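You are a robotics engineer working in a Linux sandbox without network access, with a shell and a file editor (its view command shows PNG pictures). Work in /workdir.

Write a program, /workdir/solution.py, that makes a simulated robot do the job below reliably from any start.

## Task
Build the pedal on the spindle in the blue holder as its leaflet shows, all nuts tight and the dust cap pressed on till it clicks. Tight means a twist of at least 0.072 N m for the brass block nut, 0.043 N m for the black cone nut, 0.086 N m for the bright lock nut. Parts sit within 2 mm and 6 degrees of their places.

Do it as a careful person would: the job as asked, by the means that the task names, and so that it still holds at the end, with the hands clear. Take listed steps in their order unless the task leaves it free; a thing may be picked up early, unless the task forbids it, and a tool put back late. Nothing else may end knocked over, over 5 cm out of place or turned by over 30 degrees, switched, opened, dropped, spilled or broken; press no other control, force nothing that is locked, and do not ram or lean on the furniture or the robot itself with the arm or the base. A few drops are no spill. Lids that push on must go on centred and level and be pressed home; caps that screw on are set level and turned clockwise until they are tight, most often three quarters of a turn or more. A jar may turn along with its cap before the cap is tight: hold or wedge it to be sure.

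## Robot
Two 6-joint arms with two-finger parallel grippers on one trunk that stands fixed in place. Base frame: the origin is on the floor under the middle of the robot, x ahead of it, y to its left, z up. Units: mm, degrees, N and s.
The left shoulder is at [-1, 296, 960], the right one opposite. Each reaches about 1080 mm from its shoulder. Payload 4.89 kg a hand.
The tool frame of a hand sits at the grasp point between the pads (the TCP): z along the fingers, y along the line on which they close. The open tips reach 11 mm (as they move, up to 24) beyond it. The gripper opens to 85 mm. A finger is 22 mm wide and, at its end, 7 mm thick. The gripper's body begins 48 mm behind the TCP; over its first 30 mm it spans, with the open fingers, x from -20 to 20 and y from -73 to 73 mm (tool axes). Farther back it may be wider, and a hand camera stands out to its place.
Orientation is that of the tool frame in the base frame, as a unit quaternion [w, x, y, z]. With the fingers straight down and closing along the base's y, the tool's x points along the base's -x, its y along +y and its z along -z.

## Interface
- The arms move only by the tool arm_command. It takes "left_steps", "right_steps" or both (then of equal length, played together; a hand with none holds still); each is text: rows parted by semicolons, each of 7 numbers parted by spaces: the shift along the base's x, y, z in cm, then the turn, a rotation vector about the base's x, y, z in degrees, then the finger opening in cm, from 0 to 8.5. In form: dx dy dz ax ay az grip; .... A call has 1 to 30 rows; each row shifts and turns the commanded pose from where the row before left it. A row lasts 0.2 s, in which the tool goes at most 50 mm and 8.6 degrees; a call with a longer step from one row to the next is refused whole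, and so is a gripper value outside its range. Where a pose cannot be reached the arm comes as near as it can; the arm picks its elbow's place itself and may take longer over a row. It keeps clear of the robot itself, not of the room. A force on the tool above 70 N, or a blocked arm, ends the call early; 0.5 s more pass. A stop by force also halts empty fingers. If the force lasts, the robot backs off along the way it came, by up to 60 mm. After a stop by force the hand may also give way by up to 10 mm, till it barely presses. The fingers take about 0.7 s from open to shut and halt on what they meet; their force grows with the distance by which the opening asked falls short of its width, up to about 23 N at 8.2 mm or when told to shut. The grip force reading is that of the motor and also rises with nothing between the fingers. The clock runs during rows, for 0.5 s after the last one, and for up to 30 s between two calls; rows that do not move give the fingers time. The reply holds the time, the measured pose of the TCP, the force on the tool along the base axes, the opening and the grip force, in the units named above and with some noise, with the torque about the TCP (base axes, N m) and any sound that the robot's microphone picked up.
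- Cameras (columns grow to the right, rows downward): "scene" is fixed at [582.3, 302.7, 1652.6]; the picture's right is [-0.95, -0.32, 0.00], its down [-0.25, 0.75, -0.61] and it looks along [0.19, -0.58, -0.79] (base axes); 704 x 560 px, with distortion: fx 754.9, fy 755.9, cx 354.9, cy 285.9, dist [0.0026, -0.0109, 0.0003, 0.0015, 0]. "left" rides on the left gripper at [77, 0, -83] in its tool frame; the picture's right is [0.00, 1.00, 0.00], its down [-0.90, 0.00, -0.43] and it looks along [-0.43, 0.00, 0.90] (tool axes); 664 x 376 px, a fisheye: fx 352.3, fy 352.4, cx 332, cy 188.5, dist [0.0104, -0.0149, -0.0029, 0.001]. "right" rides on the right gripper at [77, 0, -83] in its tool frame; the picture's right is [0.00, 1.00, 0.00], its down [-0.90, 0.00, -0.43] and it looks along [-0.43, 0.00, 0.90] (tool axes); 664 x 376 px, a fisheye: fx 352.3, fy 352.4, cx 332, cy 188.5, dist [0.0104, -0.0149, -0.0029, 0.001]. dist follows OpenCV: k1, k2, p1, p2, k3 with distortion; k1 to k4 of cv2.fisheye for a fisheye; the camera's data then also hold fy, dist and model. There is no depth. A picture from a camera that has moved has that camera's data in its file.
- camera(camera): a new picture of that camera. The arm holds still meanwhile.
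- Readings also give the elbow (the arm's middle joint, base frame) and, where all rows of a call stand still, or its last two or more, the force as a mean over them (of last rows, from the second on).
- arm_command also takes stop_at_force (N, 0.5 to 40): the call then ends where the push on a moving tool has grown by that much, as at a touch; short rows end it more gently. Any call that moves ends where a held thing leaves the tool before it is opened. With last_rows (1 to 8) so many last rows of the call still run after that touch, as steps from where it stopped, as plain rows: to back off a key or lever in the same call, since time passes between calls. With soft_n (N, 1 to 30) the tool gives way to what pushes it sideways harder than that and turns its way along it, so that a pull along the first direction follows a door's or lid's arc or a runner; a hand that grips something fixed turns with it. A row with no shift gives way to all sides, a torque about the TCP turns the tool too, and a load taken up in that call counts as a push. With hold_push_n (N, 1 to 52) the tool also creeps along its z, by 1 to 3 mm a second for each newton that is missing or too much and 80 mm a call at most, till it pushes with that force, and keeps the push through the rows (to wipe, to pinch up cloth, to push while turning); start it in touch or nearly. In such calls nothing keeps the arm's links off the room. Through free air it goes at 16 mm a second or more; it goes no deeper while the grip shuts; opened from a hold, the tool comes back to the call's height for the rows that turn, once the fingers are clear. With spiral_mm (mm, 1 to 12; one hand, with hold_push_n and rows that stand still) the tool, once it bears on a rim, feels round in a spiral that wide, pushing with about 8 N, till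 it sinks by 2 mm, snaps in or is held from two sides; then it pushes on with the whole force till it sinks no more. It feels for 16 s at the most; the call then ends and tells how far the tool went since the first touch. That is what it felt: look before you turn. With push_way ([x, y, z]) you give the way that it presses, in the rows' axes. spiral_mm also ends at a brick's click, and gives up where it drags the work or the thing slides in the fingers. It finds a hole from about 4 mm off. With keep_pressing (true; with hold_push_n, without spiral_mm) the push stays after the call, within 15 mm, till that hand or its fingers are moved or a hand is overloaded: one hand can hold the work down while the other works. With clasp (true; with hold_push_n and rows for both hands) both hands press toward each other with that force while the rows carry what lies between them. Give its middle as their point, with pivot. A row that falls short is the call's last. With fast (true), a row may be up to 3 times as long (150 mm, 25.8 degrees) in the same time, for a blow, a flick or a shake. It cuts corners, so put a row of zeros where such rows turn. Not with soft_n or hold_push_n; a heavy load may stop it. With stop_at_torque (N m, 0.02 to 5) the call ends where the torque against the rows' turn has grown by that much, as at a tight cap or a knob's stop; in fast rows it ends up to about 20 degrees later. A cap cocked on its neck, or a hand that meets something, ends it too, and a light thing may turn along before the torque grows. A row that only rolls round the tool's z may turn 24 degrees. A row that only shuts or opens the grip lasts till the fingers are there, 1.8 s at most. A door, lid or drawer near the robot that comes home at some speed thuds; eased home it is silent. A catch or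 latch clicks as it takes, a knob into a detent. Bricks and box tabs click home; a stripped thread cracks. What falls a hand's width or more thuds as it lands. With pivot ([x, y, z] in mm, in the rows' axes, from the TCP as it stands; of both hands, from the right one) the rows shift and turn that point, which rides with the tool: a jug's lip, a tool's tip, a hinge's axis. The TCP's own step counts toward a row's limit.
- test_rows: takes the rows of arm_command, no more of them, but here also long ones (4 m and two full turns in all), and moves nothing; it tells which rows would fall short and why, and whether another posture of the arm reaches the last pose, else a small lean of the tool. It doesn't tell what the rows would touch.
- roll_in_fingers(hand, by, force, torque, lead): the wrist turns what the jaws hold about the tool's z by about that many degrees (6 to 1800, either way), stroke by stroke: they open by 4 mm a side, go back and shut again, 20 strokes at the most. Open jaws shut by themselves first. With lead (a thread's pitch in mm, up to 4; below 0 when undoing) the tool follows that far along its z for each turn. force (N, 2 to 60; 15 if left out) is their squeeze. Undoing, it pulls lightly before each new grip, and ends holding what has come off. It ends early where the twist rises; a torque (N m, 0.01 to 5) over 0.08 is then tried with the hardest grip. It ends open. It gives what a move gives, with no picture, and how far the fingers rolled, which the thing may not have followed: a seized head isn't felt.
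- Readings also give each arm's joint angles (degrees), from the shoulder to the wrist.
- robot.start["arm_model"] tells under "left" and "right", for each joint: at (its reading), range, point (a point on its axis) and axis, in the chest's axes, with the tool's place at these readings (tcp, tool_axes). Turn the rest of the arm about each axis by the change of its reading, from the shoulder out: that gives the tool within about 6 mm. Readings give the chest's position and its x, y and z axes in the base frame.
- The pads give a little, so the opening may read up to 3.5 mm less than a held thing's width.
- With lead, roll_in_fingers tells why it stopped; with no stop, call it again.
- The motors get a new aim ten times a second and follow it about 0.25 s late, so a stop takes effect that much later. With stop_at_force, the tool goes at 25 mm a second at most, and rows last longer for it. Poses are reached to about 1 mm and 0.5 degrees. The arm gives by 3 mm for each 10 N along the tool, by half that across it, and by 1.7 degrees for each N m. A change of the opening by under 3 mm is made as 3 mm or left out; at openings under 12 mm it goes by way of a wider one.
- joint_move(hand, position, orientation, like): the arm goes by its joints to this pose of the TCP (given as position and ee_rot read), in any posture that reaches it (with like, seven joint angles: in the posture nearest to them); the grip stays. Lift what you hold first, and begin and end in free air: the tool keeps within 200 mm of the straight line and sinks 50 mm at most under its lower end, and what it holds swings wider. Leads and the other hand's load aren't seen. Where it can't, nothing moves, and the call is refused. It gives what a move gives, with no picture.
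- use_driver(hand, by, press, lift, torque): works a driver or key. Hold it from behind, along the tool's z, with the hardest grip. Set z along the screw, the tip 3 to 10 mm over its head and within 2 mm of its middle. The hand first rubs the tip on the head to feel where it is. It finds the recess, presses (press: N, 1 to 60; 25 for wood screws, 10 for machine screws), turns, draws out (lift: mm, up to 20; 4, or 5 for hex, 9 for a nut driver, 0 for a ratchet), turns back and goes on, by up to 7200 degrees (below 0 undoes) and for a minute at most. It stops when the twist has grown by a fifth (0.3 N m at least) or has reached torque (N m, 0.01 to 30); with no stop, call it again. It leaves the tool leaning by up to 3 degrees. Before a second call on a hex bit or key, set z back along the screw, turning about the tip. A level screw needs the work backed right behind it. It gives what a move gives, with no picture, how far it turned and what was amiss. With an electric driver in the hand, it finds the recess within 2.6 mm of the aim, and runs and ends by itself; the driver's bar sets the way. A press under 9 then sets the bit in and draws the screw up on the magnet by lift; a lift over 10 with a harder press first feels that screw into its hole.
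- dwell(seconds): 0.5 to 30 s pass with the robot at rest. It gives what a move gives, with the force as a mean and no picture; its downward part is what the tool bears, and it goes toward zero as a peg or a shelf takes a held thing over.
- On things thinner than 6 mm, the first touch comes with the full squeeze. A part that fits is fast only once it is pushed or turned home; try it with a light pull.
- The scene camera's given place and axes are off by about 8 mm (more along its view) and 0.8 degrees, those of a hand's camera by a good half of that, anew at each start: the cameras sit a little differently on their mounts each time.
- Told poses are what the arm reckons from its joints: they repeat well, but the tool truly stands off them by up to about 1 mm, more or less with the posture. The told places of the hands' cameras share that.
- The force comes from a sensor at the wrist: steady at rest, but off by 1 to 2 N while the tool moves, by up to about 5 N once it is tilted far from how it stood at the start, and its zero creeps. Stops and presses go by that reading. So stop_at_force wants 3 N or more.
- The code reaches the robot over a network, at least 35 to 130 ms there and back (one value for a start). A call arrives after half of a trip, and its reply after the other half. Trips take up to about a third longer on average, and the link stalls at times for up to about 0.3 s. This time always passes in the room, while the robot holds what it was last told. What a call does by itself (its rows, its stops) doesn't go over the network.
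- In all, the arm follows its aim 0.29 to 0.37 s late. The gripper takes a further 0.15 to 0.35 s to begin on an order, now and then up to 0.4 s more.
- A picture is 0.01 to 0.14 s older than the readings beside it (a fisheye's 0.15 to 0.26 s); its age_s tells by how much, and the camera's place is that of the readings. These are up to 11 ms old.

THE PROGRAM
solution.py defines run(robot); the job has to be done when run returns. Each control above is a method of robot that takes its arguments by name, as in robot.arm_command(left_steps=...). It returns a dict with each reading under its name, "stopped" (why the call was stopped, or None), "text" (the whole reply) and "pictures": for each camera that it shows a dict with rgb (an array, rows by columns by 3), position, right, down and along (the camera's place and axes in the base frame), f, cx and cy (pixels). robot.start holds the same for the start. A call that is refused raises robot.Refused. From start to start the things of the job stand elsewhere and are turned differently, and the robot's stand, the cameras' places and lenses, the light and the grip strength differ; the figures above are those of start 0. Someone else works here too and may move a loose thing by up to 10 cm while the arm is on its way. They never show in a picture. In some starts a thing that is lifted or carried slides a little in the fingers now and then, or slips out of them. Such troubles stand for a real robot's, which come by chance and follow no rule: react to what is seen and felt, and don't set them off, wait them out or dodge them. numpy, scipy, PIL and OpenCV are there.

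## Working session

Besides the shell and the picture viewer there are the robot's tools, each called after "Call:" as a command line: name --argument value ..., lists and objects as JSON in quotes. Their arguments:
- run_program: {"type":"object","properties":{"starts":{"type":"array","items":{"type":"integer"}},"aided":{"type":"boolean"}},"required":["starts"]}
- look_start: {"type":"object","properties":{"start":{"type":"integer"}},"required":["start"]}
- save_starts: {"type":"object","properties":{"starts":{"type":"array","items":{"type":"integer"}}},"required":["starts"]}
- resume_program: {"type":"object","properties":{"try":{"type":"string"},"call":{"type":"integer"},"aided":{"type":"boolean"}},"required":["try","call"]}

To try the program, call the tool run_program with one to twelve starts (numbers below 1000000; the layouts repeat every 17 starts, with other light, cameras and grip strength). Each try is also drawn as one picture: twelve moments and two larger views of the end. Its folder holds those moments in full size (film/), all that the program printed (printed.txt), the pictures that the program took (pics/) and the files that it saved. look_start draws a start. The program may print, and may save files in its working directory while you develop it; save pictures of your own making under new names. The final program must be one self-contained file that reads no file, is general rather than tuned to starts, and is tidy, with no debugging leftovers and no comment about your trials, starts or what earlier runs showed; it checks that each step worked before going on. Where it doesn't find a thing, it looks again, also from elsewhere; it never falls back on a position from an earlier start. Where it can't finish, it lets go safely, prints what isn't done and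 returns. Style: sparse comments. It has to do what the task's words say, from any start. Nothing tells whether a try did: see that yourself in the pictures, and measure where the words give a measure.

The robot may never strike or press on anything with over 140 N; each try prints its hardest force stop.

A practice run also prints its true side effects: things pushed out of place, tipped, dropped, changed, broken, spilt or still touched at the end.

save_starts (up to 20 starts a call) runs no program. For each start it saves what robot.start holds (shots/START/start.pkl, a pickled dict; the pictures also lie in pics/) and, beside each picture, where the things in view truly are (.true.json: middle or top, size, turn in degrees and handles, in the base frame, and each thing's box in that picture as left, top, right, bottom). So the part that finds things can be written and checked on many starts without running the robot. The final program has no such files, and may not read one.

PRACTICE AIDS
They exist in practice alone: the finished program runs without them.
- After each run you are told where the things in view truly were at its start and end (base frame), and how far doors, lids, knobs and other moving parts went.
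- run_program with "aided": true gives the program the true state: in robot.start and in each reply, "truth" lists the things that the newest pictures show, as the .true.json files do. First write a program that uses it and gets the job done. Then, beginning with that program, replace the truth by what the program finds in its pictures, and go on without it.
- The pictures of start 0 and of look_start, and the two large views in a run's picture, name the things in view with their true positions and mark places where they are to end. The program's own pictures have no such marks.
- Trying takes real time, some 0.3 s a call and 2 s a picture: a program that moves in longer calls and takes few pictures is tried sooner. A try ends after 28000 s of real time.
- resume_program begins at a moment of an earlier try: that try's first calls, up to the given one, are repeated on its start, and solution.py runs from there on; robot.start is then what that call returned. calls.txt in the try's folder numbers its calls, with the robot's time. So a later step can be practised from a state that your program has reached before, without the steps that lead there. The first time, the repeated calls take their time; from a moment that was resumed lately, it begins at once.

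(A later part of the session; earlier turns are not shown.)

```bash
cd /workdir && cat dev/p91_hand.py
```

```text
# ---------------------------------------------------------------- taking hold

# Width between the pads, height of the hold on the part, and how far a pad reaches below that height.
RING_HOLDS = {SEAL: (22, 2, 4), CAGE: (16.4, 1.8, 4), LOWER_CUP: (22, 0.9, 4), UPPER_CUP: (22, 10.1, 4),
              WASHER: (15.8, 1, 4), BRASS_NUT: (11, 5.5, 4.8), CONE_NUT: (13, 6.5, 4.8), LOCK_NUT: (12, 4.5, 4.2)}


class Grasp:
    """A way to hold a part: the tool's pose G in the part's frame, with the pads' lowest corner so deep below a point."""

    def __init__(self, width, height, depth, yaw, pitch, cost, shallow=False):
        self.width, self.pitch, self.cost, self.shallow = width, pitch, cost, shallow
        self.kind = width, height, depth, pitch
        s, c = abs(np.sin(np.radians(pitch))), np.cos(np.radians(pitch))
        inset = min(depth / (2 * s + 1e-6), 11)
        back = min((depth - inset * s) / c, 25)
        self.G = pose(height * Z, hand_rot(yaw, pitch)) @ pose([np.sign(pitch) * (inset - 11), 0, back - pad_tip(width)])


def grasps(shape):
    if shape in RING_HOLDS:
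        width, height, depth = RING_HOLDS[shape]
        pitches = ((-35, 0), (-28, 2), (-43, 2), (-52, 5), (-18, 6), (0, 8), (-62, 9), (-70, 10))
        yaws = range(0, 360, 60 if shape in NUTS else 15)
        found = [Grasp(width, height, depth, yaw, pitch, cost) for yaw in yaws for pitch, cost in pitches]
        if shape in NUTS:
            return found + [Grasp(width * 1.15, height - 1, 4, yaw + 30, pitch, 20) for yaw in yaws for pitch in (-43, -52, -62, -70)]
        top = max(height, 1.8)
        return found + [Grasp(width, top, top - 1, yaw, pitch, 12 - pitch / 6, True) for yaw in yaws for pitch in (0, -10, -18, -26)
                        if shape is not UPPER_CUP]
    pitches = (0, -15, 15, -30, 30, -45, 45, -60, 60, -72, 72)
    if shape is BARREL:
        return [Grasp(16, height, 14, yaw, pitch, abs(pitch + 10) / 10 + (72 - height) / 10)
                for yaw in range(0, 360, 15) for pitch in pitches for height in (72, 50)]
    if shape is CAP:
        return [Grasp(25.8, 14, 9, yaw, pitch, abs(pitch) / 10) for yaw in range(0, 360, 15) for pitch in pitches]
    if shape is PLATE:
        return ([Grasp(27.8, 1.3, 4.2, yaw, pitch, abs(pitch + 30) / 10) for yaw in (0, 180) for pitch in pitches[:7]]
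                + [Grasp(27.8, 2, 1, yaw, pitch, 10 + abs(pitch) / 6, True) for yaw in (0, 180) for pitch in (0, -12, 12)])
    if shape is FRAME:
        return [Grasp(57.6, height, 9, yaw, pitch, abs(pitch) / 10 + abs(height - 70) / 20)
                for yaw in (90, 270) for pitch in pitches for height in (72, 60, 45, 30)]
    return [Grasp(24.6 if yaw % 180 == 0 else 21.6, height, 12, yaw, pitch, abs(pitch) / 10 + abs(height - 58) / 20)
            for yaw in (0, 90, 180, 270) for pitch in pitches for height in (66, 55, 41)]


def stretch(T, way, length, step=6.0):
    return np.array([shifted(T, way * d) for d in np.linspace(0, length, int(np.ceil(length / step)) + 1)])


def hand_yaw(T):
    return bearing(np.cross(T[:3, 1], Z))


class Handler(Worker):
    def way_in(self, part, grasp):
        """How to come at a part with a grasp: (cost, opening, way out), or None."""
        world, T = self.world, part.T @ grasp.G
        if world.room(T) < 0 or T[2, 2] > -0.3 or abs(T[2, 1]) > 0.6:
            return None
        others = world.points([part])
        others = others[norm(others - T[:3, 3]) < 330]
        if world.clearance(T, grasp.width, others) < 0.3:
            return None
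        everything = np.vstack([others, place(part.T, part.shape.skin).astype(np.float32)])
        for gap, extra in ((5, 0), (3, 1), (2, 3)):
            opening = grasp.width + 2 * gap
            for way in (Z, -T[:3, 2]):
                path = stretch(T, way, 45)
                least = world.clearance(path, opening, everything, floor=0.8)
                if least >= 0.8 and world.room(path).min() >= 0:
                    lift = stretch(shifted(T, 4 * Z), Z, 56)
                    if world.room(lift).min() >= 0 and world.clearance(lift, grasp.width, others, floor=0.8) >= 0.8:
                        return extra + max(0, 2.5 - least) + max(0, 20 - world.room(T)) / 10, opening, way
        return None

    def choose(self, part, onward):
        """The best grasp that can take the part and for which onward gives a plan (its cost first)."""
        best, known, start = None, {}, part.T
        ends = [start] + [start @ end_for_end(part.shape)] * int(part.shape in REVERSIBLE and start[2, 2] < 0.5)
        for grasp, part.T in itertools.product(sorted(grasps(part.shape), key=lambda g: g.cost), ends):
            if best and grasp.cost + min(plan[0] for plan in known.values() if plan) >= best[0]:
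                break
            key = grasp.kind if part.shape in ROUND + NUTS else grasp
            way = self.way_in(part, grasp) if known.get(key, True) else None
            if way and key not in known:
                known[key] = onward(grasp)
            if way and known[key]:
                cost = grasp.cost + way[0] + known[key][0] + abs(wrap(hand_yaw(part.T @ grasp.G) - 90)) / 120
                if best is None or cost < best[0]:
                    best = cost, part.T, grasp, way[1], way[2]
        part.T = best[1] if best else start
        print('  choose', part.name, best and (round(best[0], 1), best[2].kind, round(hand_yaw(part.T @ best[2].G)), best[3], best[4]))  #dbg
        return best and best[2:]

    def close_in(self, T, way, distance, force=6):
        """Comes to T against way from distance away, in shorter and shorter legs that trim the sideways error."""
        for left in [d for d in (9, 2.5) if d < distance - 2] + [0]:
            if self.arm.line(shifted(T, way * left), step=5 if left > 5 else 1.3, stop_at_force=force):
                return False
        return True

    def grips(self):
        return self.arm.width > self.arm.grip + 2.5

    def check_grip(self):
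        if not self.grips():
            raise Failed('the %s has left the fingers' % self.held.name)

    def pick(self, part, grasp, opening, way):
        arm, shape = self.arm, part.shape
        checked, part.doubtful = part.checked, True
        arm.fingers(opening)
        self.travel(shifted(part.T @ grasp.G, way * 45))
        view = self.look()
        T, score = fit(shape, part.T, [view], upright_freedom(1.5, 0, 2 * (shape not in ROUND)), fineness(shape))
        print('  pre', part.name, T[:3, 3] - part.T[:3, 3], round(score, 2))  #dbg
        show('pre ' + part.name, view, [(shape, T)])  #dbg
        if score > 0.3 and norm(T[:3, 3] - part.T[:3, 3]) < (2 if checked else 4):
            part.T = T
        elif not checked or score < 0.2:
            raise Failed('the %s is not seen where it was' % part.name)
        goal = part.T @ grasp.G
        if not self.close_in(goal, way, 45) and norm(arm.p - goal[:3, 3]) > 2:
            arm.shift(30 * way, step=10)
            raise Failed('the hand met something on its way to the ' + part.name)
        if grasp.shallow:
            arm.fingers(grasp.width + 4)
            arm.shift(-3 * Z, step=0.5, stop_at_force=3)
        self.hold = inv(arm.T) @ part.T
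        arm.fingers(max(grasp.width - 9, 0))
        arm.feel()
        print('  width', arm.width, grasp.width, arm.p - goal[:3, 3], arm.force)  #dbg
        if abs(arm.width - grasp.width) > 2.6:
            arm.fingers(opening)
            arm.shift(45 * way, step=10)
            raise Failed('the fingers did not get the ' + part.name)
        point = place(grasp.G, [0, 0, pad_tip(grasp.width)])
        R = swing(self.hold[:3, :3] @ grasp.G[:3, 1], Y) @ self.hold[:3, :3]
        self.hold = pose(place(self.hold, point) * [1, 0, 1] - R @ point, R)
        self.held, self.grasp = part, grasp
        if arm.shift(10 * Z, step=3, stop_at_force=20) or arm.shift(50 * Z, step=12):
            self.check_grip()
            raise Failed('the %s is caught' % part.name)
        self.check_grip()

    def measure_hold(self, view):
        """Finds how the held part lies between the fingers, which may have let it slide."""
        self.check_grip()
        shape, side = self.held.shape, view.tool[:3, 1]
        P, ahead = view.tool @ self.hold, unit(np.cross(side, Z))
        long = shape in TALL + (PLATE,)
        near = freedom([0.6 * side, 1.2 * ahead], [1.2 * side] * long + [Z] * (shape is PLATE))
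        wide = freedom([0.6 * side, 3 * ahead, 3 * Z], [5 * side] + [4 * Z] * (shape is PLATE))
        Q, score = fit(shape, P, [view], near, fineness(shape))
        slid, slid_score = fit(shape, P, [view], wide, fineness(shape), rounds=3, tries=60)
        axes = np.array([ahead, side, Z]).T  #dbg
        print('  inhand', *[x for A, s in ((Q, score), (slid, slid_score)) for x in ((place(A, shape.middle) - place(P, shape.middle)) @ axes, (turn_of(A[:3, :3] @ P[:3, :3].T) @ axes)[1:].round(1), round(s, 2))])  #dbg
        if slid_score > max(score + 0.1, 0.4):
            Q = slid
        self.hold = inv(view.tool) @ Q
        return Q

    def let_go(self, T):
        self.arm.fingers(self.grasp.width + 7)
        self.held.T, self.held = T, None

    def way_to_stand(self, part, hold, width):
        """A free spot on the table where a part held so can be stood up: (cost, its pose there), or None."""
        world = self.world
        P = world.points([part])
        spots = [place(world.site, [ahead, left, 0]) for ahead in (-190, -250, -310, -130) for left in (0, 70, -70, 140, -140, 210)]
        for number, spot in enumerate(spots):
            if norm((P - spot)[:, :2]).min() < 60 or world.support(spot) > world.table:
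                continue
            for yaw in (90, 270, 0, 180) if part.shape in (FRAME, BLOCK, PLATE) else range(0, 360, 45):
                upright = pose(spot, rz(yaw + bearing(world.site[:, 0])))
                T = shifted(upright, 4 * Z) @ inv(hold)
                if world.room(stretch(T, Z, 60)).min() > 10 and world.clearance(stretch(T, -T[:3, 2], 40), width + 7, P, floor=0.5) >= 0.5:
                    return number / 10, upright
        return None

    def set_down(self):
        """Stands the held part upright on a free spot, where it can be taken afresh."""
        arm, part = self.arm, self.held
        plan = self.way_to_stand(part, self.hold, self.grasp.width)
        if plan is None:
            raise Failed('there is no spot to put the %s down' % part.name)
        upright = plan[1]
        self.travel(shifted(upright, 25 * Z) @ inv(self.hold))
        view = self.look()
        Q = self.measure_hold(view)
        show('stand', view, [(part.shape, Q)])  #dbg
        arm.line(shifted(upright, 9 * Z) @ inv(self.hold), step=4, stop_at_force=3)
        touched = arm.line(shifted(upright, -7 * Z) @ inv(self.hold), step=1.2, stop_at_force=3)
        print('  set', bool(touched), (arm.T @ self.hold)[:3, 3] - upright[:3, 3])  #dbg
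        self.check_grip()
        self.let_go(upright)
        arm.shift(-40 * arm.T[:3, 2], step=10)
        part.doubtful = True

    def fetch(self, part, onward):
        """Takes a part with a hold for which onward has a plan, standing it up on the table first if need be."""
        for _ in range(3):
            part.checked = part.T is None or part.doubtful
            if part.checked:
                self.locate(part)
            plan = self.choose(part, lambda grasp: onward(inv(grasp.G), grasp.width) if grasp.cost < 20 else None)
            if plan:
                return self.pick(part, *plan)
            plan = self.choose(part, lambda grasp: self.way_to_stand(part, inv(grasp.G), grasp.width))
            if plan is None:
                part.doubtful = True
                break
            self.pick(part, *plan)
            self.set_down()
        raise Failed('the %s cannot be reached' % part.name)

    def withdraw(self):
        """After a mishap: takes note of a lost part and raises the hand clear of the work."""
        arm, world = self.arm, self.world
        arm.feel()
        if self.held and not self.grips():
            self.held.T, self.held = None, None
        lowest = arm.p[2] - 25 if self.held is None else place(arm.T @ self.hold, self.held.shape.skin)[:, 2].min()
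        rise = world.table + SPINDLE_TOP + 12 - lowest
        if rise > 0:
            path = stretch(arm.T, Z, rise)
            ways = [T for T, room in zip(path, np.minimum.accumulate(world.room(path))) if room > -5] or [arm.T]
            if arm.line(ways[-1], step=5, stop_at_force=15) and not self.held:
                arm.shift(-30 * arm.T[:3, 2], step=5, stop_at_force=15)
        if self.held and not self.grips():
            self.held.T, self.held = None, None
```

```bash
cd /workdir && cat dev/p90_look.py dev/p1_arm.py
```

```text
# ---------------------------------------------------------------- moving and looking

OVERVIEWS = [[(450, -250, 0, 10), (600, -330, 0, 5), (620, -170, -40, 5)],
             [(400, -100, 0, 10), (520, -380, 20, 10), (680, -250, 0, 15)]]
SURVEY = [(-290, 220, 0, -10), (-290, 60, 0, -10), (-290, -90, 0, -10), (-150, -90, 0, -10), (-150, 60, 0, -10),
          (-150, 220, 0, -10), (-30, 200, 0, 5), (-20, 60, 0, 0), (-20, -90, 0, 0), (70, -90, 0, 5), (70, 60, 0, 10),
          (70, 200, 0, 20), (20, 130, 90, 0), (-140, 130, 90, 0), (-140, 60, -90, 0), (40, 60, -90, 0),
          (20, -100, -90, 5), (-140, -100, -90, 5)]


class Worker:
    """The right arm with its camera, in the world that it has seen."""

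    def __init__(self, robot):
        self.robot, self.arm = robot, Arm(robot, 'right')
        self.world = World(self.arm.kin)
        self.told_mount = self.mount = inv(self.arm.T) @ View(robot.start['pictures']['right'], 85).told
        self.cast = np.zeros(3, np.float32)
        self.held = self.hold = self.grasp = None

    def look(self):
        self.arm.rows(np.zeros(3))
        view = View(self.robot.camera(camera='right')['pictures']['right'], self.arm.width)
        view.colour -= self.cast
        return view.mount(self.told_mount, self.mount)

    def look_from(self, T):
        if self.arm.line(T):
            raise Failed('the arm was stopped while looking round')
        return self.look()

    def survey_views(self, variant=0):
        """Pictures of the whole bench; each variant takes them from other places."""
        site, views = self.world.site, []
        self.arm.fingers(85)
        for ahead, left, yaw, pitch in SURVEY:
            T = site @ pose([ahead - 35 * variant, left + 25 * variant, 220], hand_rot(yaw + (-40, 0, 40)[(variant + 1) % 3], pitch))
            T[0, 3] = max(T[0, 3], 400)
            if self.world.table is None:
                views.append(self.look_from(T))
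            elif self.route(T):
                self.travel(T)
                views.append(self.look())
        return views

    def survey(self):
        """Finds the holder, calibrates the camera and maps the bench."""
        world, views = self.world, []
        Arm(self.robot, 'left').line(pose([430, 330, 1150], DOWN))
        for places in OVERVIEWS:
            views += [self.look_from(pose([x, y, 1120], hand_rot(yaw, pitch))) for x, y, yaw, pitch in places]
            table = find_table_height(views)
            cast = colour_cast(views, table)
            self.cast = self.cast + cast
            for view in views:
                view.colour -= cast
            guesses = find_holder(views, table)
            if guesses:
                break
        for guess in guesses:
            world.site = guess @ pose(R=rz(-90))
            near = self.survey_views() + [self.look_from(world.site @ pose([0, 0, 185], hand_rot(yaw))) for yaw in (-90, 0, 90)]
            views += near
            self.mount = calibrate(views, self.told_mount)
            for view in views:
                view.mount(self.told_mount, self.mount)
            holder, score = fit(HOLDER, guess, nearest_views(views, guess[:3, 3], 8), upright_freedom(8, 8, 4), 4, rounds=3)
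            if score > 0.4:
                break
        else:
            raise Failed('the blue holder was not found')
        holder = self.feel_height(holder)
        for view in views:
            view.mount(self.told_mount, self.mount)
        world.holder, world.site, world.table = holder, holder @ pose(R=rz(-90)), holder[2, 3]
        world.fixed.append((HOLDER, holder))
        for side in (-1, 1):
            edge = find_wall(views, world.site, side)
            if edge is not None:
                inward = -side * world.site[:3, 1]
                world.walls.append((inward, inward @ world.site[:3, 3] - edge))
        world.leaflets = find_leaflets(views, world.site)
        world.leaflet_tree = cKDTree(world.leaflets)
        boards = find_boards(views, world.site) or find_boards(views + self.survey_views(1), world.site)
        if not boards:
            raise Failed('the boards with the parts were not found')
        for stands, parts, T in boards:
            world.boards.append(T)
            world.fixed += [(BOARD, T), (stands, T)]
            world.parts += [Part(name, shape, T @ at) for name, shape, at in parts]
        world.parts += [Part('frame', FRAME, None), Part('tread block', BLOCK, None), Part('tread block', BLOCK, None),
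                        Part('dust cap', CAP, None)]
        self.find_missing(near)
        if any(part.T is None for part in world.parts):
            self.find_missing(near + self.survey_views(1))

    def feel_height(self, holder):
        """Touches the spindle's tip, and corrects the heights of the holder and the camera by that."""
        arm = self.arm
        arm.fingers(0)
        tip = holder @ pose([0, 0, SPINDLE_TOP + pad_tip(0)], hand_rot(0))
        arm.line(shifted(tip, 8 * Z), step=8)
        touched = arm.line(shifted(tip, -5 * Z), step=0.8, stop_at_force=3)
        error = arm.p[2] - tip[2, 3]
        print('  touch', bool(touched), round(holder[2, 3], 1), round(error, 1), arm.force)  #dbg
        arm.shift(40 * Z, step=14)
        if not touched or abs(error) > 3:
            return holder
        self.mount = pose(-error * Z) @ self.mount
        return shifted(holder, error * Z)

    def find_missing(self, views, least=0.41):
        """Searches the views for the frame, blocks or cap whose place isn't known."""
        world = self.world
        low, high = world.site[:3, 3] + [-390, -310, 0], world.site[:3, 3] + [260, 330, 106]
        behind = np.vstack([world.leaflets + d * world.site[:3, 0] for d in range(0, 120, 4)])
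        for shape, cue, surround, guess in ((BLOCK, grey_cue, 21, block_guesses), (CAP, grey_cue, 21, cap_guesses),
                                            (FRAME, thin_cue, 9, frame_guesses)):
            missing = [part for part in world.parts if part.T is None and part.shape is shape and part is not self.held]
            if not missing:
                continue
            volume = Volume(views, cue, surround, low, high)
            volume.erase(behind[behind[:, 2] < high[2]], 2)
            for known, T in world.solids():
                if known in (BLOCK, CAP):
                    volume.erase(place(T, known.skin), 3)
            volume.erase(world.points())
            fits = [best_fit(shape, guesses, views, 3, 4) for guesses in guess(volume, len(missing) + 3)]
            print('  missing', missing[0].name, [(place(T, shape.middle).round().tolist(), round(score, 2)) for T, score in fits])  #dbg
            found = distinct([T for T, score in sorted(fits, key=lambda f: -f[1]) if score > least], shape.middle, 15, len(missing))
            for part, T in zip(missing, found):
                part.T, part.doubtful = T, True

    def load(self):
        return None if self.held is None else (self.held.shape, self.hold)

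    def route(self, goal):
        """A clear way to goal: straight if it is short or high, else up, across and down, or by way of the free front."""
        world, start, opening = self.world, self.arm.T, max(self.arm.grip, self.arm.width)
        P, load = world.points([self.held]), self.load()
        need = min(7.0, *[world.clearance(T, opening, P, load) - 0.7 for T in (start, goal)])
        if world.clearance(goal, opening, P, load) < 0.7 or world.room(goal) < 0:
            return None
        lifted = lambda T, z: shifted(T, Z * max(z - T[2, 3], 0))
        routes = [[start, goal]] * int(norm((goal - start)[:2, 3]) < 130)
        for z in world.table + np.array([135, 175, 210, 250, 290]):
            routes.append([start, lifted(start, z), lifted(goal, z), goal])
        for z in world.table + np.array([130, 190, 240, 290]):
            for yaw in (0, 90, -90):
                front = world.site @ pose([-130, 60, max(z - world.table, 190)], hand_rot(yaw))
                for inward in (0, 50):
                    ends = [shifted(lifted(T, z), -inward * world.site[:3, 0]) for T in (start, goal)]
                    routes.append([start, ends[0], front, ends[1], goal])
        for stops in routes:
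            fine = np.concatenate([world.kin.path(a, b, 8, 3) for a, b in zip(stops, stops[1:])])
            inner = np.minimum(norm(fine[:, :3, 3] - start[:3, 3]), norm(fine[:, :3, 3] - goal[:3, 3])) > 25
            if (world.room(fine).min() > min(0, world.room(start) - 1) and world.clearance(fine, opening, P, load, need) >= need
                    and world.clearance(fine[inner], opening, P, load, need) >= min(need + 3, 7)):
                return stops
        return None

    def travel(self, goal):
        stops = self.route(goal)
        if stops is None:
            raise Failed('there is no clear way for the arm')
        stops[0] = self.arm.aim
        legs = [self.world.kin.path(a, b, 25) for a, b in zip(stops, stops[1:])]
        legs = [np.concatenate([leg[1:], leg[-1:]]) for leg in legs if not np.allclose(leg[0], leg[-1], atol=0.02)]
        if legs and self.arm.follow(np.concatenate([self.arm.aim[None]] + legs)[:-1]):
            raise Failed('the arm was stopped on its way')
        if norm(self.arm.p - goal[:3, 3]) > 4:
            raise Failed('the arm fell short of its goal')

    def viewpoints(self, point, first):
        """Clear tool poses from which the camera sees a point, with the way that each looks."""
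        world = self.world
        P = world.points([self.held])
        P = P[norm(P - point) < 400]
        for steep, reach in ((55, 150), (40, 175), (70, 200), (40, 220), (55, 240), (25, 240)):
            for yaw in sorted(range(-180, 180, 30), key=lambda yaw: abs(wrap(yaw - first)) + abs(yaw) / 2):
                T = pose(R=hand_rot(yaw, 72 - steep))
                T[:3, 3] = point - reach * (rz(yaw) @ turn(Y * steep) @ X) - T[:3, :3] @ self.mount[:3, 3]
                if world.room(T) > 5 and world.clearance(T, 60, P) >= 10:
                    yield yaw, T

    def views_of(self, point, count, first=None, part=None):
        """Pictures of a point from different sides, where no other thing than part hides it."""
        self.arm.fingers(60)
        views, taken = [], []
        others = [(shape, inv(T)) for shape, T in self.world.solids([part]) if part and not part.fitted and shape.size[2] > 30]
        for yaw, T in self.viewpoints(point, bearing(-self.arm.T[:3, 0]) if first is None else first):
            eye = place(T, self.mount[:3, 3])
            if (all(abs(wrap(yaw - other)) >= 60 for other in taken)
                    and not any(shape.hides(place(back, [point]), place(back, eye))[0] for shape, back in others) and self.route(T)):
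                self.travel(T)
                views.append(self.look())
                taken.append(yaw)
                if len(views) == count:
                    break
        if not views:
            raise Failed('there is no place to look from')
        return views

    def inspect(self, part):
        """Measures a loose part's pose from close by; tells whether it is there."""
        world, shape = self.world, part.shape
        others = [(s, T) for s, T in world.solids([part]) if s.size[2] > 30 and norm(T[:3, 3] - part.middle) < 150]
        views = self.views_of(part.middle, 2 if shape in (BLOCK, BARREL) or part.T[2, 2] > 0.99 else 3, part=part)
        starts = [part.T] + [part.T @ end_for_end(shape)] * (shape in (CAP, LOWER_CUP, UPPER_CUP))
        fits = [fit(shape, T, views, any_freedom(shape, T, 2.5, 3), fineness(shape), others=others) for T in starts]
        T, score = max(fits, key=lambda found: found[1])
        if shape in REVERSIBLE and T[2, 2] < 0:
            T = T @ end_for_end(shape)
        if T[2, 2] > 0.97:
            bases = [world.support(T[:3, 3])] + [part.T[2, 3]] * int(part.T[2, 2] > 0.99999)
            base = min(bases, key=lambda z: abs(z - T[2, 3]))
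            level = pose([*place(T, shape.middle)[:2], base], swing(T[:3, 2], Z) @ T[:3, :3])
            level, level_score = fit(shape, level, views, upright_freedom(1, 0, 2 * (shape not in ROUND)), fineness(shape), others=others)
            if level_score > score - 0.05:
                T, score = level, level_score
        print('  inspect', part.name, place(T, shape.middle), place(T, shape.middle) - part.middle, 'tilt', angle_between(T[:3, 2], Z).round(1), [round(f[1], 2) for f in fits], round(score, 2))  #dbg
        for view in views: show('inspect', view, [(shape, T)])  #dbg
        if score > 0.36:
            part.T, part.doubtful = T, False
        return score > 0.36

    def locate(self, part):
        """Makes sure where a loose part is: from close by where it was last, else by searching the bench."""
        world = self.world
        if part.T is not None and self.inspect(part):
            return
        for variant in range(3):
            part.T = None
            views = self.survey_views(variant)
            for other in world.parts:
                if other.T is not None and not other.fitted and other.shape in (FRAME, BLOCK, CAP):
                    if best_fit(other.shape, [other.T], views, 1.5, 2)[1] < 0.36:
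                        other.T = None
            self.find_missing(views, 0.41 - 0.03 * variant)
            if part.shape in (FRAME, BLOCK, CAP):
                guesses = [] if part.T is None else [part.T]
            else:
                fits = [best_fit(part.shape, poses, views, 2, 3) for poses in dropped_guesses(part.shape, views, world, 8)]
                print('  dropped', [(place(T, part.shape.middle).round().tolist(), round(score, 2)) for T, score in fits])  #dbg
                guesses = [T for T, score in sorted(fits, key=lambda found: -found[1]) if score > 0.25][:4]
            for part.T in guesses:
                if self.inspect(part):
                    return
        part.T = None
        raise Hopeless('the %s was not found' % part.name)


# ---------------------------------------------------------------- the arm

class Kinematics:
    """Closed-form joint angles and link places of a six-joint arm, elbow up."""

    def __init__(self, start, side):
        model = start['arm_model'][side]
        chest = pose(start['chest position'], np.array(start['chest axes']).T)
        base, shoulder, _, elbow, wrist1, wrist2, wrist3 = place(chest, model['point'])
        across = unit(chest[:3, :3] @ model['axis'][1])
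        flat = lambda v: norm(v - across * (v @ across))
        self.base = np.array([base[0], base[1], shoulder[2]])
        self.upper, self.fore = flat(elbow - shoulder), flat(wrist1 - elbow)
        self.offset = (wrist2 - base) @ across
        self.fore_offset = (wrist1 - base) @ across
        self.link = np.array(model['axis'][5]) @ (wrist2 - wrist3)
        self.hand = norm(place(chest, model['tcp']) - wrist3) + 100.0
        self.range = np.array(model['range'], float)[[0, 1, 3, 4, 5, 6]]

    def solve(self, T):
        """For tool poses (..., 4, 4): joint angles, spare reach, and the elbow and wrist places."""
        x, z = T[..., :3, 0], T[..., :3, 2]
        centre = T[..., :3, 3] - self.hand * z
        d = centre - self.base
        q1 = np.arctan2(d[..., 1], d[..., 0]) - np.arcsin(np.clip(self.offset / norm(d[..., :2]), -1, 1))
        ahead = np.stack([np.cos(q1), np.sin(q1), 0 * q1], -1)
        across = np.cross(Z, ahead)
        back = unit(np.cross(across, z))
        wrist2 = centre + self.link * back
        r, h = np.sum((wrist2 - self.base) * ahead, -1), (wrist2 - self.base)[..., 2]
        span = np.hypot(r, h)
        bend = np.arccos(np.clip((span ** 2 - self.upper ** 2 - self.fore ** 2) / (2 * self.upper * self.fore), -1, 1))
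        lean = np.arctan2(r, h) - np.arctan2(self.fore * np.sin(bend), self.upper + self.fore * np.cos(bend))
        pitch = np.arctan2(-back[..., 2], -np.sum(back * ahead, -1))
        q5 = np.arccos(np.clip(np.sum(across * z, -1), -1, 1))
        q6 = np.arctan2(np.sum(np.cross(back, x) * z, -1), np.sum(back * x, -1))
        joints = np.degrees(np.stack([q1, lean, bend, lean + bend + pitch, q5, q6], -1))
        side = self.base + self.fore_offset * across
        elbow = side + self.upper * (np.sin(lean)[..., None] * ahead + np.cos(lean)[..., None] * Z)
        wrist1 = side + r[..., None] * ahead + h[..., None] * Z
        return joints, self.upper + self.fore - span, (elbow, wrist1, wrist2, centre, across)

    def reaches(self, T):
        joints, spare, _ = self.solve(T)
        inside = (joints > self.range[:, 0] + 6) & (joints < self.range[:, 1] - 10)
        return (spare > 8) & inside.all(-1) & (abs(joints[..., 4] - 90) < 70)

    def path(self, A, B, step=35.0, step_turn=7.0):
        """Poses from A to B on a straight line, turning the way round that the last joint allows."""
        leans, yaws = [], []
        for T in (A, B):
            lean = swing(-Z, T[:3, 2])
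            joints = self.solve(T)[0]
            guess = joints[0] - joints[5]
            leans.append(turn_of(lean))
            yaws.append(guess + wrap(bearing(-(lean.T @ T[:3, 0])) - guess))
        angle = np.hypot(norm(leans[1] - leans[0]), yaws[1] - yaws[0]) * 1.1
        count = int(max(1, np.ceil(norm(B[:3, 3] - A[:3, 3]) / step), np.ceil(angle / step_turn)))
        s = np.linspace(0, 1, count + 1)[:, None]
        out = np.tile(np.eye(4), (count + 1, 1, 1))
        out[:, :3, 3] = A[:3, 3] * (1 - s) + B[:3, 3] * s
        out[:, :3, :3] = turn(leans[0] * (1 - s) + leans[1] * s) @ turn(Z * (yaws[0] * (1 - s) + yaws[1] * s)) @ DOWN
        return out


class Arm:
    def __init__(self, robot, side):
        self.robot, self.side = robot, side
        self.kin = Kinematics(robot.start, side)
        self.take(robot.start)
        self.aim, self.grip = self.T, min(self.width, 85.0)

    def take(self, reply):
        s = self.side
        w, x, y, z = reply[s + '_ee_rot']
        self.T = pose(reply[s + '_position'], Rot.from_quat([x, y, z, w]).as_matrix())
        self.width = reply[s + '_gripper_width']
        self.force = np.array(reply.get(s + '_mean force', reply[s + '_wrist_force']), float)
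        self.moment = np.array(reply[s + '_moment'], float)
        self.joints, self.text = reply[s + '_joint angles'], reply['text']
        return reply.get('stopped')

    @property
    def p(self):
        return self.T[:3, 3].copy()

    def rows(self, shifts, turns=None, grip=None, **options):
        """Plays rows of shifts (mm) and turns (degrees); returns why it stopped, or None."""
        if grip is not None:
            self.grip = float(np.clip(grip, 0, 85))
        shifts = np.reshape(shifts, (-1, 3))
        turns = np.zeros_like(shifts) if turns is None else np.reshape(turns, (-1, 3))
        table = np.column_stack([shifts / 10, turns, np.full(len(shifts), self.grip / 10)])
        for first in range(0, len(table), 30):
            text = '; '.join(' '.join('%.4f' % v for v in row) for row in table[first:first + 30])
            stopped = self.take(self.robot.arm_command(**{self.side + '_steps': text}, **options))
            for row in table[first:first + 30]:
                self.aim = pose(self.aim[:3, 3] + 10 * row[:3], turn(row[3:6]) @ self.aim[:3, :3])
            if stopped or norm(self.aim[:3, 3] - self.p) > 8:
                self.aim = self.T
            if stopped:
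                return stopped
        return None

    def follow(self, poses, **options):
        turns = turn_of(poses[1:, :3, :3] @ poses[:-1, :3, :3].transpose(0, 2, 1))
        return self.rows(np.diff(poses[:, :3, 3], axis=0), turns, **options)

    def line(self, T, step=35.0, **options):
        """Moves on a straight line, making up for how far the tool now stands off its aim."""
        return self.follow(self.kin.path(self.T, T, step), **options)

    def shift(self, d, step=35.0, **options):
        count = max(1, int(np.ceil(norm(d) / step)))
        return self.rows(np.tile(np.asarray(d) / count, (count, 1)), **options)

    def spin(self, degrees, step=23.5, **options):
        """Turns the upright hand about itself, anticlockwise as seen from above."""
        count = max(1, int(np.ceil(abs(degrees) / step)))
        return self.rows(np.zeros((count, 3)), np.tile(Z * degrees / count, (count, 1)), **options)

    def fingers(self, opening):
        if abs(opening - self.grip) > 0.1:
            self.rows(np.zeros(3), grip=opening)

    def feel(self):
        self.rows(np.zeros((2, 3)))
        return self.force
```

```bash
cd /workdir && cat dev/p0_head.py dev/p4_kit.py dev/p7_world.py dev/dbg.py; tail -5 solution.py; grep -n "^ARGS" solution.py
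```

```text
"""Builds the rubber-block pedal on the spindle in the blue holder, with the right arm and its hand camera."""
import functools
import itertools

import cv2
import numpy as np
from scipy import ndimage
from scipy.optimize import least_squares
from scipy.spatial import ConvexHull, cKDTree
from scipy.spatial.transform import Rotation as Rot

X, Y, Z = np.eye(3)
DOWN = np.diag([-1.0, 1.0, -1.0])


class Failed(Exception):
    """Something went wrong that may go right at another attempt."""


class Hopeless(Exception):
    """The job cannot be finished."""


# ---------------------------------------------------------------- geometry

def unit(v):
    v = np.asarray(v, float)
    return v / (np.linalg.norm(v, axis=-1, keepdims=True) + 1e-12)


def norm(v):
    return np.linalg.norm(v, axis=-1)


def turn(degrees):
    return Rot.from_rotvec(np.asarray(degrees, float), degrees=True).as_matrix()


def turn_of(R):
    return Rot.from_matrix(R).as_rotvec(degrees=True)


def rz(degrees):
    return turn(Z * degrees)


def wrap(angle, period=360.0):
    return (angle + period / 2) % period - period / 2


def bearing(v):
    return np.degrees(np.arctan2(v[..., 1], v[..., 0]))


def angle_between(a, b):
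    return np.degrees(np.arccos(np.clip(np.sum(unit(a) * unit(b), -1), -1, 1)))


def swing(a, b):
    """The shortest rotation that takes direction a to direction b."""
    axis = np.cross(a, b)
    if norm(axis) < 1e-9:
        axis = np.cross(a, X if abs(a[0]) < 0.9 else Y)
    return turn(unit(axis) * angle_between(a, b))


def pose(p=(0, 0, 0), R=np.eye(3)):
    T = np.eye(4)
    T[:3, :3], T[:3, 3] = R, p
    return T


def inv(T):
    return pose(-T[:3, :3].T @ T[:3, 3], T[:3, :3].T)


def place(T, P):
    return np.asarray(P, float) @ T[:3, :3].T + T[:3, 3]


def shifted(T, d):
    return pose(T[:3, 3] + d, T[:3, :3])


def hand_rot(yaw=0.0, pitch=0.0):
    """Fingers down, the camera looking toward yaw; pitch tips the fingers that way."""
    return rz(yaw) @ turn(-Y * pitch) @ DOWN


def grid(*axes):
    return np.stack(np.meshgrid(*axes, indexing='ij'), -1)


def sample(image, uv):
    """Bilinear values of an image at pixel places of any shape; zero outside."""
    flat = np.asarray(uv, np.float32).reshape(-1, 2)
    width = min(max(len(flat), 1), 4096)
    padded = np.concatenate([flat, np.zeros((-len(flat) % width if len(flat) else 1, 2), np.float32)])
    out = cv2.remap(image, padded.reshape(-1, width, 2), None, cv2.INTER_LINEAR)
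    return out.reshape((-1,) + image.shape[2:])[:len(flat)].reshape(np.shape(uv)[:-1] + image.shape[2:])


# ---------------------------------------------------------------- the kit (each part's z runs up its bore from its underside)

BOLT = 26.0
_half = np.vstack([arc(10, -90, 90, 9, (BOLT, 0)), arc(14, 45.6, 134.4, 7)])
PLATE_OUTLINE = np.vstack([_half, -_half])
SEAL = Shape(tube(7.5, 11, 0, 4))
CAGE = Shape(tube(4.8, 8.4, 0, 3.6))
CUP_PROFILE = np.array([(8.6, 0), (11, 0), (11, 1.8), (9.4, 1.8), (9.4, 6.1), (5.9, 6.1), (5.9, 11), (4.8, 11), (4.8, 4.6), (8.6, 4.6)])
LOWER_CUP = Shape(Lathe(CUP_PROFILE))
UPPER_CUP = Shape(Lathe(CUP_PROFILE[::-1] * [1, -1] + [0, 11]))
WASHER = Shape(tube(3.9, 8, 0, 2))
BRASS_NUT = Shape(Prism(hexagon(11), 0, 8, [(0, 0, 2.8)]))
CONE_NUT = Shape(Prism(hexagon(13), 0, 9, [(0, 0, 3.8)]))
LOCK_NUT = Shape(Prism(hexagon(12), 0, 6, [(0, 0, 3.7)]))
BARREL = Shape(tube(6.5, 8, 0, 80))
CAP = Shape(Lathe([(11.6, 0), (12.9, 0), (12.9, 17.5), (11.4, 22.7), (0, 24.3), (0, 23), (10.5, 21.5), (11.6, 17.5)]))
PLATE = Shape(Prism(PLATE_OUTLINE, 0, 2.6, [(0, 0, 9.9), (BOLT, 0, 3), (-BOLT, 0, 3)]))
BOLTS = [Shape(box(5.6, 5.6, 5, 80, (x, 0)), rod(2.5, 80, 99.5, (x, 0))) for x in (-BOLT, BOLT)]
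BOTH_BOLTS = BOLTS[0] + BOLTS[1]
FRAME = BOTH_BOLTS + Shape(Prism(PLATE_OUTLINE, 2.4, 5, [(0, 0, 9.9)]), *[rod(4, 0, 2.4, (x, 0)) for x in (-BOLT, BOLT)])
BLOCK = Shape(Loft((chamfered(16.8, 18, 2), 0), (chamfered(21, 24.4, 2.8), 6.8),
                   (chamfered(21, 24.4, 2.8), 74.8), (chamfered(16.8, 18, 2), 81.6)))

ROUND = (SEAL, CAGE, LOWER_CUP, UPPER_CUP, WASHER, BARREL, CAP)
NUTS = (BRASS_NUT, CONE_NUT, LOCK_NUT)
TALL = (FRAME, BARREL, BLOCK, CAP)
REVERSIBLE = (SEAL, CAGE, WASHER, BARREL, BLOCK, PLATE) + NUTS

SHOULDER, SPINDLE_TOP = 118.6, 145.0
SPINDLE = Shape(Lathe([(0, 25), (11.4, 25), (11.4, 29.4), (6.9, 29.4), (6.9, 33.2), (4.2, 33.2), (4.2, SHOULDER),
                       (3.5, SHOULDER), (3.5, SPINDLE_TOP), (0, SPINDLE_TOP)]))
SPINDLE_TIP = Shape(rod(3.5, SHOULDER, SPINDLE_TOP))
HOLDER_BLOCK = Shape(box(94.6, 58.4, 0, 25))
HOLDER = SPINDLE + HOLDER_BLOCK + Shape(*[box(17.8, 34.4, 0, 5, (x, 0)) for x in (-56.2, 56.2)],
                                        *[rod(4.5, 5, 7, (x, 0)) for x in (-57, 57)],
                                        *[rod(2.1, 25, 37, (x, y)) for x in (-28, 28) for y in (-13.2, 13.2)])
BOARD = Shape(box(260, 180, 0, 9))

# Each board's stands, and the parts on them: name, shape and place on the board.
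SMALL_BOARD_PARTS = [('dust seal', SEAL, pose([-95, -64, 17])), ('ball cage', CAGE, pose([-95, 1, 17])),
                     ('ball cage', CAGE, pose([30, 65, 17])), ('lower cup', LOWER_CUP, pose([-32, -64, 17])),
                     ('upper cup', UPPER_CUP, pose([-32, 1, 13])), ('washer', WASHER, pose([30, -65, 17])),
                     ('cone nut', CONE_NUT, pose([30, 0, 17], rz(90))), ('lock nut', LOCK_NUT, pose([95, -55, 17], rz(90)))]
SMALL_BOARD_STANDS = Shape(*[rod(radius, 9, T[2, 3], T[:2, 3])
                             for (_, _, T), radius in zip(SMALL_BOARD_PARTS, (9.5, 7, 7, 10, 5.5, 5.5, 5.5, 5.5))])
LARGE_BOARD_PARTS = [('barrel', BARREL, pose([-44, -61.3, 12])), ('end plate', PLATE, pose([27, 34.7, 18], rz(90))),
                     ('brass nut', BRASS_NUT, pose([-99, 65.7, 17], rz(90))), ('brass nut', BRASS_NUT, pose([-99, 5.7, 17], rz(90)))]
LARGE_BOARD_STANDS = Shape(*[rod(10, 9, 12, (x, -61.3)) for x in (-44, 21, 100)], *[rod(2.6, 12, 28, (x, -61.3)) for x in (21, 100)],
                           *[box(32, 6, 9, 18, (x, y)) for x in (27, 98) for y in (18.3, 51.8)],
                           *[rod(5, 9, 17, (-99, y)) for y in (5.7, 65.7)])
BOARDS = [(SMALL_BOARD_STANDS, SMALL_BOARD_PARTS), (LARGE_BOARD_STANDS, LARGE_BOARD_PARTS)]
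LEAFLET_LEAN = 30.0


# ---------------------------------------------------------------- keeping clear of things

class Part:
    def __init__(self, name, shape, T):
        self.name, self.shape, self.T = name, shape, T
        self.fitted = self.doubtful = self.checked = False

    @property
    def middle(self):
        return place(self.T, self.shape.middle)


def hand_boxes(opening):
    """Low and high corners, in the tool frame, of boxes that cover the gripper and its camera."""
    half, tip = opening / 2, pad_tip(opening)
    elbow, knuckle = np.array([55.2 + 7 * np.sqrt(opening / 85), -63.5 - 0.28 * opening]), np.array([half + 25.7, tip - 51])
    finger = [(11, half, half + 7, tip - 38, tip), (8, half + 7, half + 12, tip - 45, tip - 6),
              (20.5, half - 1, half + 31, -60, tip - 39), (20.5, max(half - 10, 0), half + 31, -60, -38),
              (15, 30, elbow[0] + 9, -98, elbow[1])]
    finger += [(15, y - 9, y + 9, z - 9, z + 9) for y, z in np.linspace(elbow, knuckle, 5)]
    boxes = [((-x, min(s * y0, s * y1), z0), (x, max(s * y0, s * y1), z1)) for x, y0, y1, z0, z1 in finger for s in (-1, 1)]
    boxes += [((-21, -44, -80), (21, 44, -47)), ((-33, -44, -100), (33, 44, -79)), ((-41, -41, -150), (41, 41, -98)),
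              ((-59, -20, -122), (-34, 20, -79)), ((65, -17, -112), (99, 17, -79)), ((37, -11, -128), (82, 11, -97))]
    return np.array(boxes, float)


def corners(boxes):
    return np.concatenate([np.stack([boxes[:, i, 0], boxes[:, j, 1], boxes[:, k, 2]], -1)
                           for i, j, k in itertools.product((0, 1), repeat=3)])


class World:
    """What stands where, and how clear of it the arm would be."""
    FAR = 15.0

    def __init__(self, kin):
        self.kin, self.holder, self.site, self.table = kin, None, None, None
        self.fixed, self.parts, self.boards, self.walls = [], [], [], []
        self.leaflets = np.zeros((0, 3))

    def support(self, P):
        """The height of the table, board or holder under points."""
        height = np.full(np.shape(P)[:-1], self.table)
        for shape, T in [(BOARD, T) for T in self.boards] + [(HOLDER_BLOCK, self.holder)]:
            over = shape.distance(place(inv(T), P) * [1, 1, 0] + 4 * Z) < 0
            height = np.where(over, self.table + shape.size[2], height)
        return height

    def solids(self, skip=()):
        return self.fixed + [(p.shape, p.T) for p in self.parts if p not in skip and p.T is not None]

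    def points(self, skip=()):
        P = np.vstack([place(T, shape.skin) for shape, T in self.solids(skip)] + [self.leaflets])
        return P[P[:, 2] > self.table + 1].astype(np.float32)

    def room(self, poses):
        """How far the arm's links stay from the walls, the table and the leaflets; negative out of reach."""
        elbow, wrist1, wrist2, centre, _ = self.kin.solve(poses)[2]
        links = np.stack([elbow, wrist1, wrist2, centre, (wrist2 + centre) / 2, centre + 60 * poses[..., :3, 2]], -2)
        gap = (links[..., 2] - self.table - 60).min(-1)
        for inward, offset in self.walls:
            gap = np.minimum(gap, (links @ inward - offset - 54).min(-1))
        if len(self.leaflets):
            gap = np.minimum(gap, self.leaflet_tree.query(links)[0].min(-1) - 60)
        return np.where(self.kin.reaches(poses), gap, -99)

    def clearance(self, poses, opening, P, load=None, floor=-99.0):
        """The least gap between the hand, with its load (shape, place in the hand), and the points P, table or walls."""
        boxes, least = hand_boxes(opening).astype(np.float32), self.FAR
        outer, low, high = corners(boxes), boxes[:, 0].min(0) - self.FAR, boxes[:, 1].max(0) + self.FAR
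        for T in np.reshape(poses, (-1, 4, 4)):
            ends = place(T, outer)
            least = min([least, ends[:, 2].min() - self.table] + [(ends @ inward).min() - offset for inward, offset in self.walls])
            q = (P - T[:3, 3].astype(np.float32)) @ T[:3, :3].astype(np.float32)
            near = q[(q[:, 2] < high[2]) & (q[:, 2] > low[2])]
            near = near[((near[:, :2] > low[:2]) & (near[:, :2] < high[:2])).all(1), None]
            if len(near):
                outside = np.maximum(boxes[:, 0] - near, near - boxes[:, 1])
                least = min(least, (norm(np.maximum(outside, 0)) + np.minimum(outside.max(-1), 0)).min())
            if load is not None:
                least = min(least, load[0].distance(place(inv(load[1]), q), self.FAR).min())
            if least < floor:
                break
        return least


import pickle, os, glob, time
np.set_printoptions(precision=2, suppress=True, linewidth=170, legacy='1.25')
class Counted:
    def __init__(s, robot, n=0, limit=300): s.__dict__.update(r=robot, n=n, left=limit, t0=time.time(), start=robot.start, Refused=robot.Refused)
    last = {}
    def __getattr__(s, k):
        f = getattr(s.r, k)
        def g(**kw):
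            s.n += 1; s.left -= 1
            if s.left < 0 or time.time() - s.t0 > 7200: raise SystemExit('call or time limit')
            out = f(**kw)
            if k != 'camera':
                s.last = out
                odd = [l for l in out['text'].splitlines() if not l.startswith(('left', 'right', 'chest', 'clock')) and 'changed by as much' not in l and 'grew' not in l and 'torque' not in l]
                if odd: print('  !!', s.n, odd)
                with open('log.txt', 'a') as fh:
                    fh.write('%d %.1f %s %s -> p %s w %s F %s M %s | %s | %s\n' % (s.n, out.get('clock', 0), k, {a: (b if not isinstance(b, str) else '%d rows %s' % (b.count(';') + 1, b[:50])) for a, b in kw.items()},
                        out.get('right_position'), out.get('right_gripper_width'), out.get('right_mean force', out.get('right_wrist_force')), out.get('right_moment'), out.get('stopped'),
                        {a: b for a, b in out.items() if not a.startswith(('left', 'right', 'chest')) and a not in ('text', 'pictures', 'clock', 'stopped', 'truth')}))
            return out
        return g
class _P(pickle.Pickler):
    def persistent_id(s, o):
        if isinstance(o, Counted): return 'robot'
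        if isinstance(o, Shape):
            for k, v in globals().items():
                if v is o: return k
        if isinstance(o, type) and globals().get(o.__name__) is o and o.__module__ == __name__: return o.__name__
        return None
def save(w, name):
    with open('ck_%s.pkl' % name, 'wb') as f: _P(f).dump(w)
    print('CK', name, 'call', w.robot.n, getattr(w.robot, 'last', {}).get('clock'))
    open('ck_%s.n' % name, 'w').write(str(w.robot.n))
def restore(robot, path):
    class U(pickle.Unpickler):
        def persistent_load(s, k): return robot if k == 'robot' else globals()[k]
    if robot is not None: robot.n = int(open(path[:-3] + 'n').read())
    return U(open(path, 'rb')).load()
def overlay(view,items,centre,half=40,S=5,gamma=.7,spacing=1.5):
    u=np.round(view.px(centre)).astype(int)
    A=np.array([[S,0,S*(half-u[0])],[0,S,S*(half-u[1])]],float)
    im=cv2.warpAffine(np.ascontiguousarray(view.rgb[:,:,::-1]),A,(int(2*half*S),int(2*half*S)),flags=cv2.INTER_CUBIC)
    im=(255*(im/255.)**gamma).astype(np.uint8)
    for k,(sh,T) in enumerate(items):
        P,_=sh.edges(place(inv(T),view.eye),spacing)
        for q in view.px(place(T,P))@A[:,:2].T+A[:,2]:
            cv2.circle(im,tuple(np.round(q*16).astype(int)),12,[(0,0,255),(0,255,0),(255,0,255),(255,255,0)][k%4],-1,cv2.LINE_AA,4)
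    return im[::-1,::-1].copy()
SHOWN = [0]
def show(label, view, items, centre=None, half=None):
    sh, T = items[0]
    centre = place(T, sh.middle) if centre is None else centre
    half = half or int(np.clip(norm(sh.size) * 0.7 * 350 / norm(view.eye - centre) + 12, 40, 180))
    im = overlay(view, items, centre, half, 180 / half, spacing=max(1.2, half / 35))
    cv2.putText(im, label, (3, 14), 0, .45, (0, 255, 255)); SHOWN[0] += 1
    cv2.imwrite('ov_%03d.png' % SHOWN[0], im)
        w=restore(robot,glob.glob('/workdir/runs/%s*/ck_%s.pkl'%(ARGS[2],first))[0]); w.__class__=Builder
        for p in w.world.parts: p.__dict__.setdefault('doubtful',False); p.__dict__.setdefault('checked',False)
    names=['survey']+NAMES
    for n,step in list(zip(NAMES,STEPS))[names.index(first):names.index(last)]:
        print('==',n); w.do(step); save(w,n)
1898:ARGS=['nut2', 'cap', '022_start0', '700']
```

Call:
resume_program --try "022_start0" --call 771

```text
start 0: the program crashed; ended at 2043 s after 520 calls; force stops 0; side effects: none; picture: runs/023_start0/film.png
truly, at the start (base frame, mm): dust seal middle [774.0, -515.0, 759.0], turned -77.0 degrees; ball cage middle [760.0, -451.0, 759.0], turned -77.0 degrees; ball cage middle [867.0, -360.0, 759.0], turned -77.0 degrees; pedal cup middle [836.0, -500.0, 762.0], turned -77.0 degrees; pedal cup middle [821.0, -437.0, 758.0], turned -77.0 degrees; pedal cage frame middle [932.0, -219.0, 790.0], turned -145.0 degrees; chrome barrel middle [769.0, -149.0, 792.0], turned -94.0 degrees; tread block middle [992.0, -8.0, 781.0], turned -93.0 degrees; tread block middle [989.0, -118.0, 762.0], turned -5.0 degrees; outer end plate middle [846.0, -57.0, 759.0], turned -94.0 degrees; spindle washer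 middle [896.0, -486.0, 758.0], turned -77.0 degrees; brass block nut middle [724.0, -18.0, 761.0], turned -94.0 degrees; brass block nut middle [719.0, -78.0, 761.0], turned -94.0 degrees; black cone nut middle [881.0, -423.0, 761.0], turned -77.0 degrees; bright lock nut middle [957.0, -462.0, 760.0], turned -77.0 degrees; black dust cap middle [717.0, -261.0, 752.0], turned -77.0 degrees
truly, at the end (base frame, mm): dust seal middle [826.0, -265.0, 772.0], turned -72.0 degrees; pedal cup middle [826.0, -265.0, 779.0], turned -72.0 degrees; pedal cup middle [826.0, -265.0, 860.0], turned -78.0 degrees; chrome barrel middle [825.0, -264.0, 820.0], turned -87.0 degrees; tread block middle [825.0, -239.0, 820.0], turned 91.0 degrees; tread block middle [827.0, -290.0, 820.0], turned -89.0 degrees; outer end plate middle [826.0, -265.0, 862.0], turned 91.0 degrees; black cone nut middle [825.0, -265.0, 871.0], turned -88.0 degrees; black dust cap middle [717.0, -261.0, 752.0], turned -77.0 degrees; pulley middle [755.0, 130.0, 761.0], turned -90.0 degrees; pulley middle [755.0, 210.0, 761.0], turned -90.0 degrees; scrap tray middle [875.0, 92.0, 761.0], turned -90.0 degrees; block board middle [819.0, -90.0, 754.0], turned -94.0 degrees; worn pulley middle [750.0, 295.0, 761.0], turned -90.0 degrees; derailleur stand middle [865.0, 246.0, 796.0], turned -90.0 degrees; derailleur board middle [850.0, 250.0, 751.0], turned -90.0 degrees
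8]
  probe washer 1.8 [-0.8 -0.4  0. ]
  probe washer 1.7 [-0.7  0.1  0.2]
CK washer call 1041 1638.1
== lock
  choose lock nut (0.1, (12, 4.5, 4.2, -35), 103, 22, array([0., 0., 1.]))
  pre lock nut [0.11 0.26 0.  ] 0.82
  width 12.1 12 [-0.16  0.57 -0.1 ] [-0.65 -0.44 -0.63]
  inhand [0.05 0.85 0.01] [0. 0.] 0.43 [-0.07  0.68  2.94] [-2.7 -0. ] 0.45
  rod [0.5  0.64] 0.67
  lower 143.6 end 140.0 [-0.32 -0.56] [-0.5 -0.4 -1. ]
   found 11 [-1.29  0.94] -2.5
  lower 145.9 end 140.0 [ 0.17 -1.1 ] [ 2.  -2.6 -1.3]
   found 1 [0.8 0. ] -2.4
  lower 144.9 end 140.0 [-0.13 -0.6 ] [-3.3 -3.4  0.5]
Trying again: the lock nut has left the fingers
  !! 1109 ['stopped in row 2 (right hand): the held thing left the tool; the commanded pose is now the measured one']
  dropped [([1028.0, 44.0, 746.0], 0.34), ([1017.0, -97.0, 741.0], 0.18), ([711.0, 34.0, 743.0], 0.44), ([812.0, -303.0, 773.0], 0.26), ([991.0, -482.0, 747.0], 0.22), ([730.0, -2.0, 755.0], 0.2), ([746.0, -537.0, 747.0], 0.3), ([684.0, -98.0, 743.0], 0.24)]
  inspect lock nut [710.79  34.18 743.62] [ 0.13 -0.29  0.3 ] tilt 87.1 [0.23] 0.23
  inspect lock nut [1028.05   43.32  746.75] [ 0.4  -0.27  0.44] tilt 88.4 [0.34] 0.34
  inspect lock nut [ 747.01 -536.17  746.87] [0.57 1.24 0.  ] tilt 73.8 [0.31] 0.31
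  inspect lock nut [ 816.21 -303.74  776.05] [ 4.56 -1.07  2.74] tilt 83.3 [0.25] 0.25
  dropped [([1025.0, 45.0, 749.0], 0.36), ([1014.0, -95.0, 745.0], 0.23), ([989.0, 34.0, 744.0], 0.38), ([901.0, -502.0, 750.0], 0.2), ([854.0, -317.0, 749.0], 0.27), ([698.0, 1.0, 751.0], 0.27), ([711.0, 34.0, 744.0], 0.43), ([844.0, -229.0, 770.0], 0.3)]
Trying again: the arm fell short of its goal
Trying again: the arm fell short of its goal
Trying again: the arm fell short of its goal
Trying again: the arm fell short of its goal
Trying again: the arm fell short of its goal
Trying again: the arm fell short of its goal
Trying again: the arm fell short of its goal
Trying again: the arm fell short of its goal
Traceback (most recent call last):
  File "solution.py", line 1909, in run
    print('==',n); w.do(step); save(w,n)
                   ~~~~^^^^^^
  File "solution.py", line 1837, in do
    raise Hopeless('the %s could not be fitted' % step.name)
<run_path>.Hopeless: the lock nut could not be fitted
```

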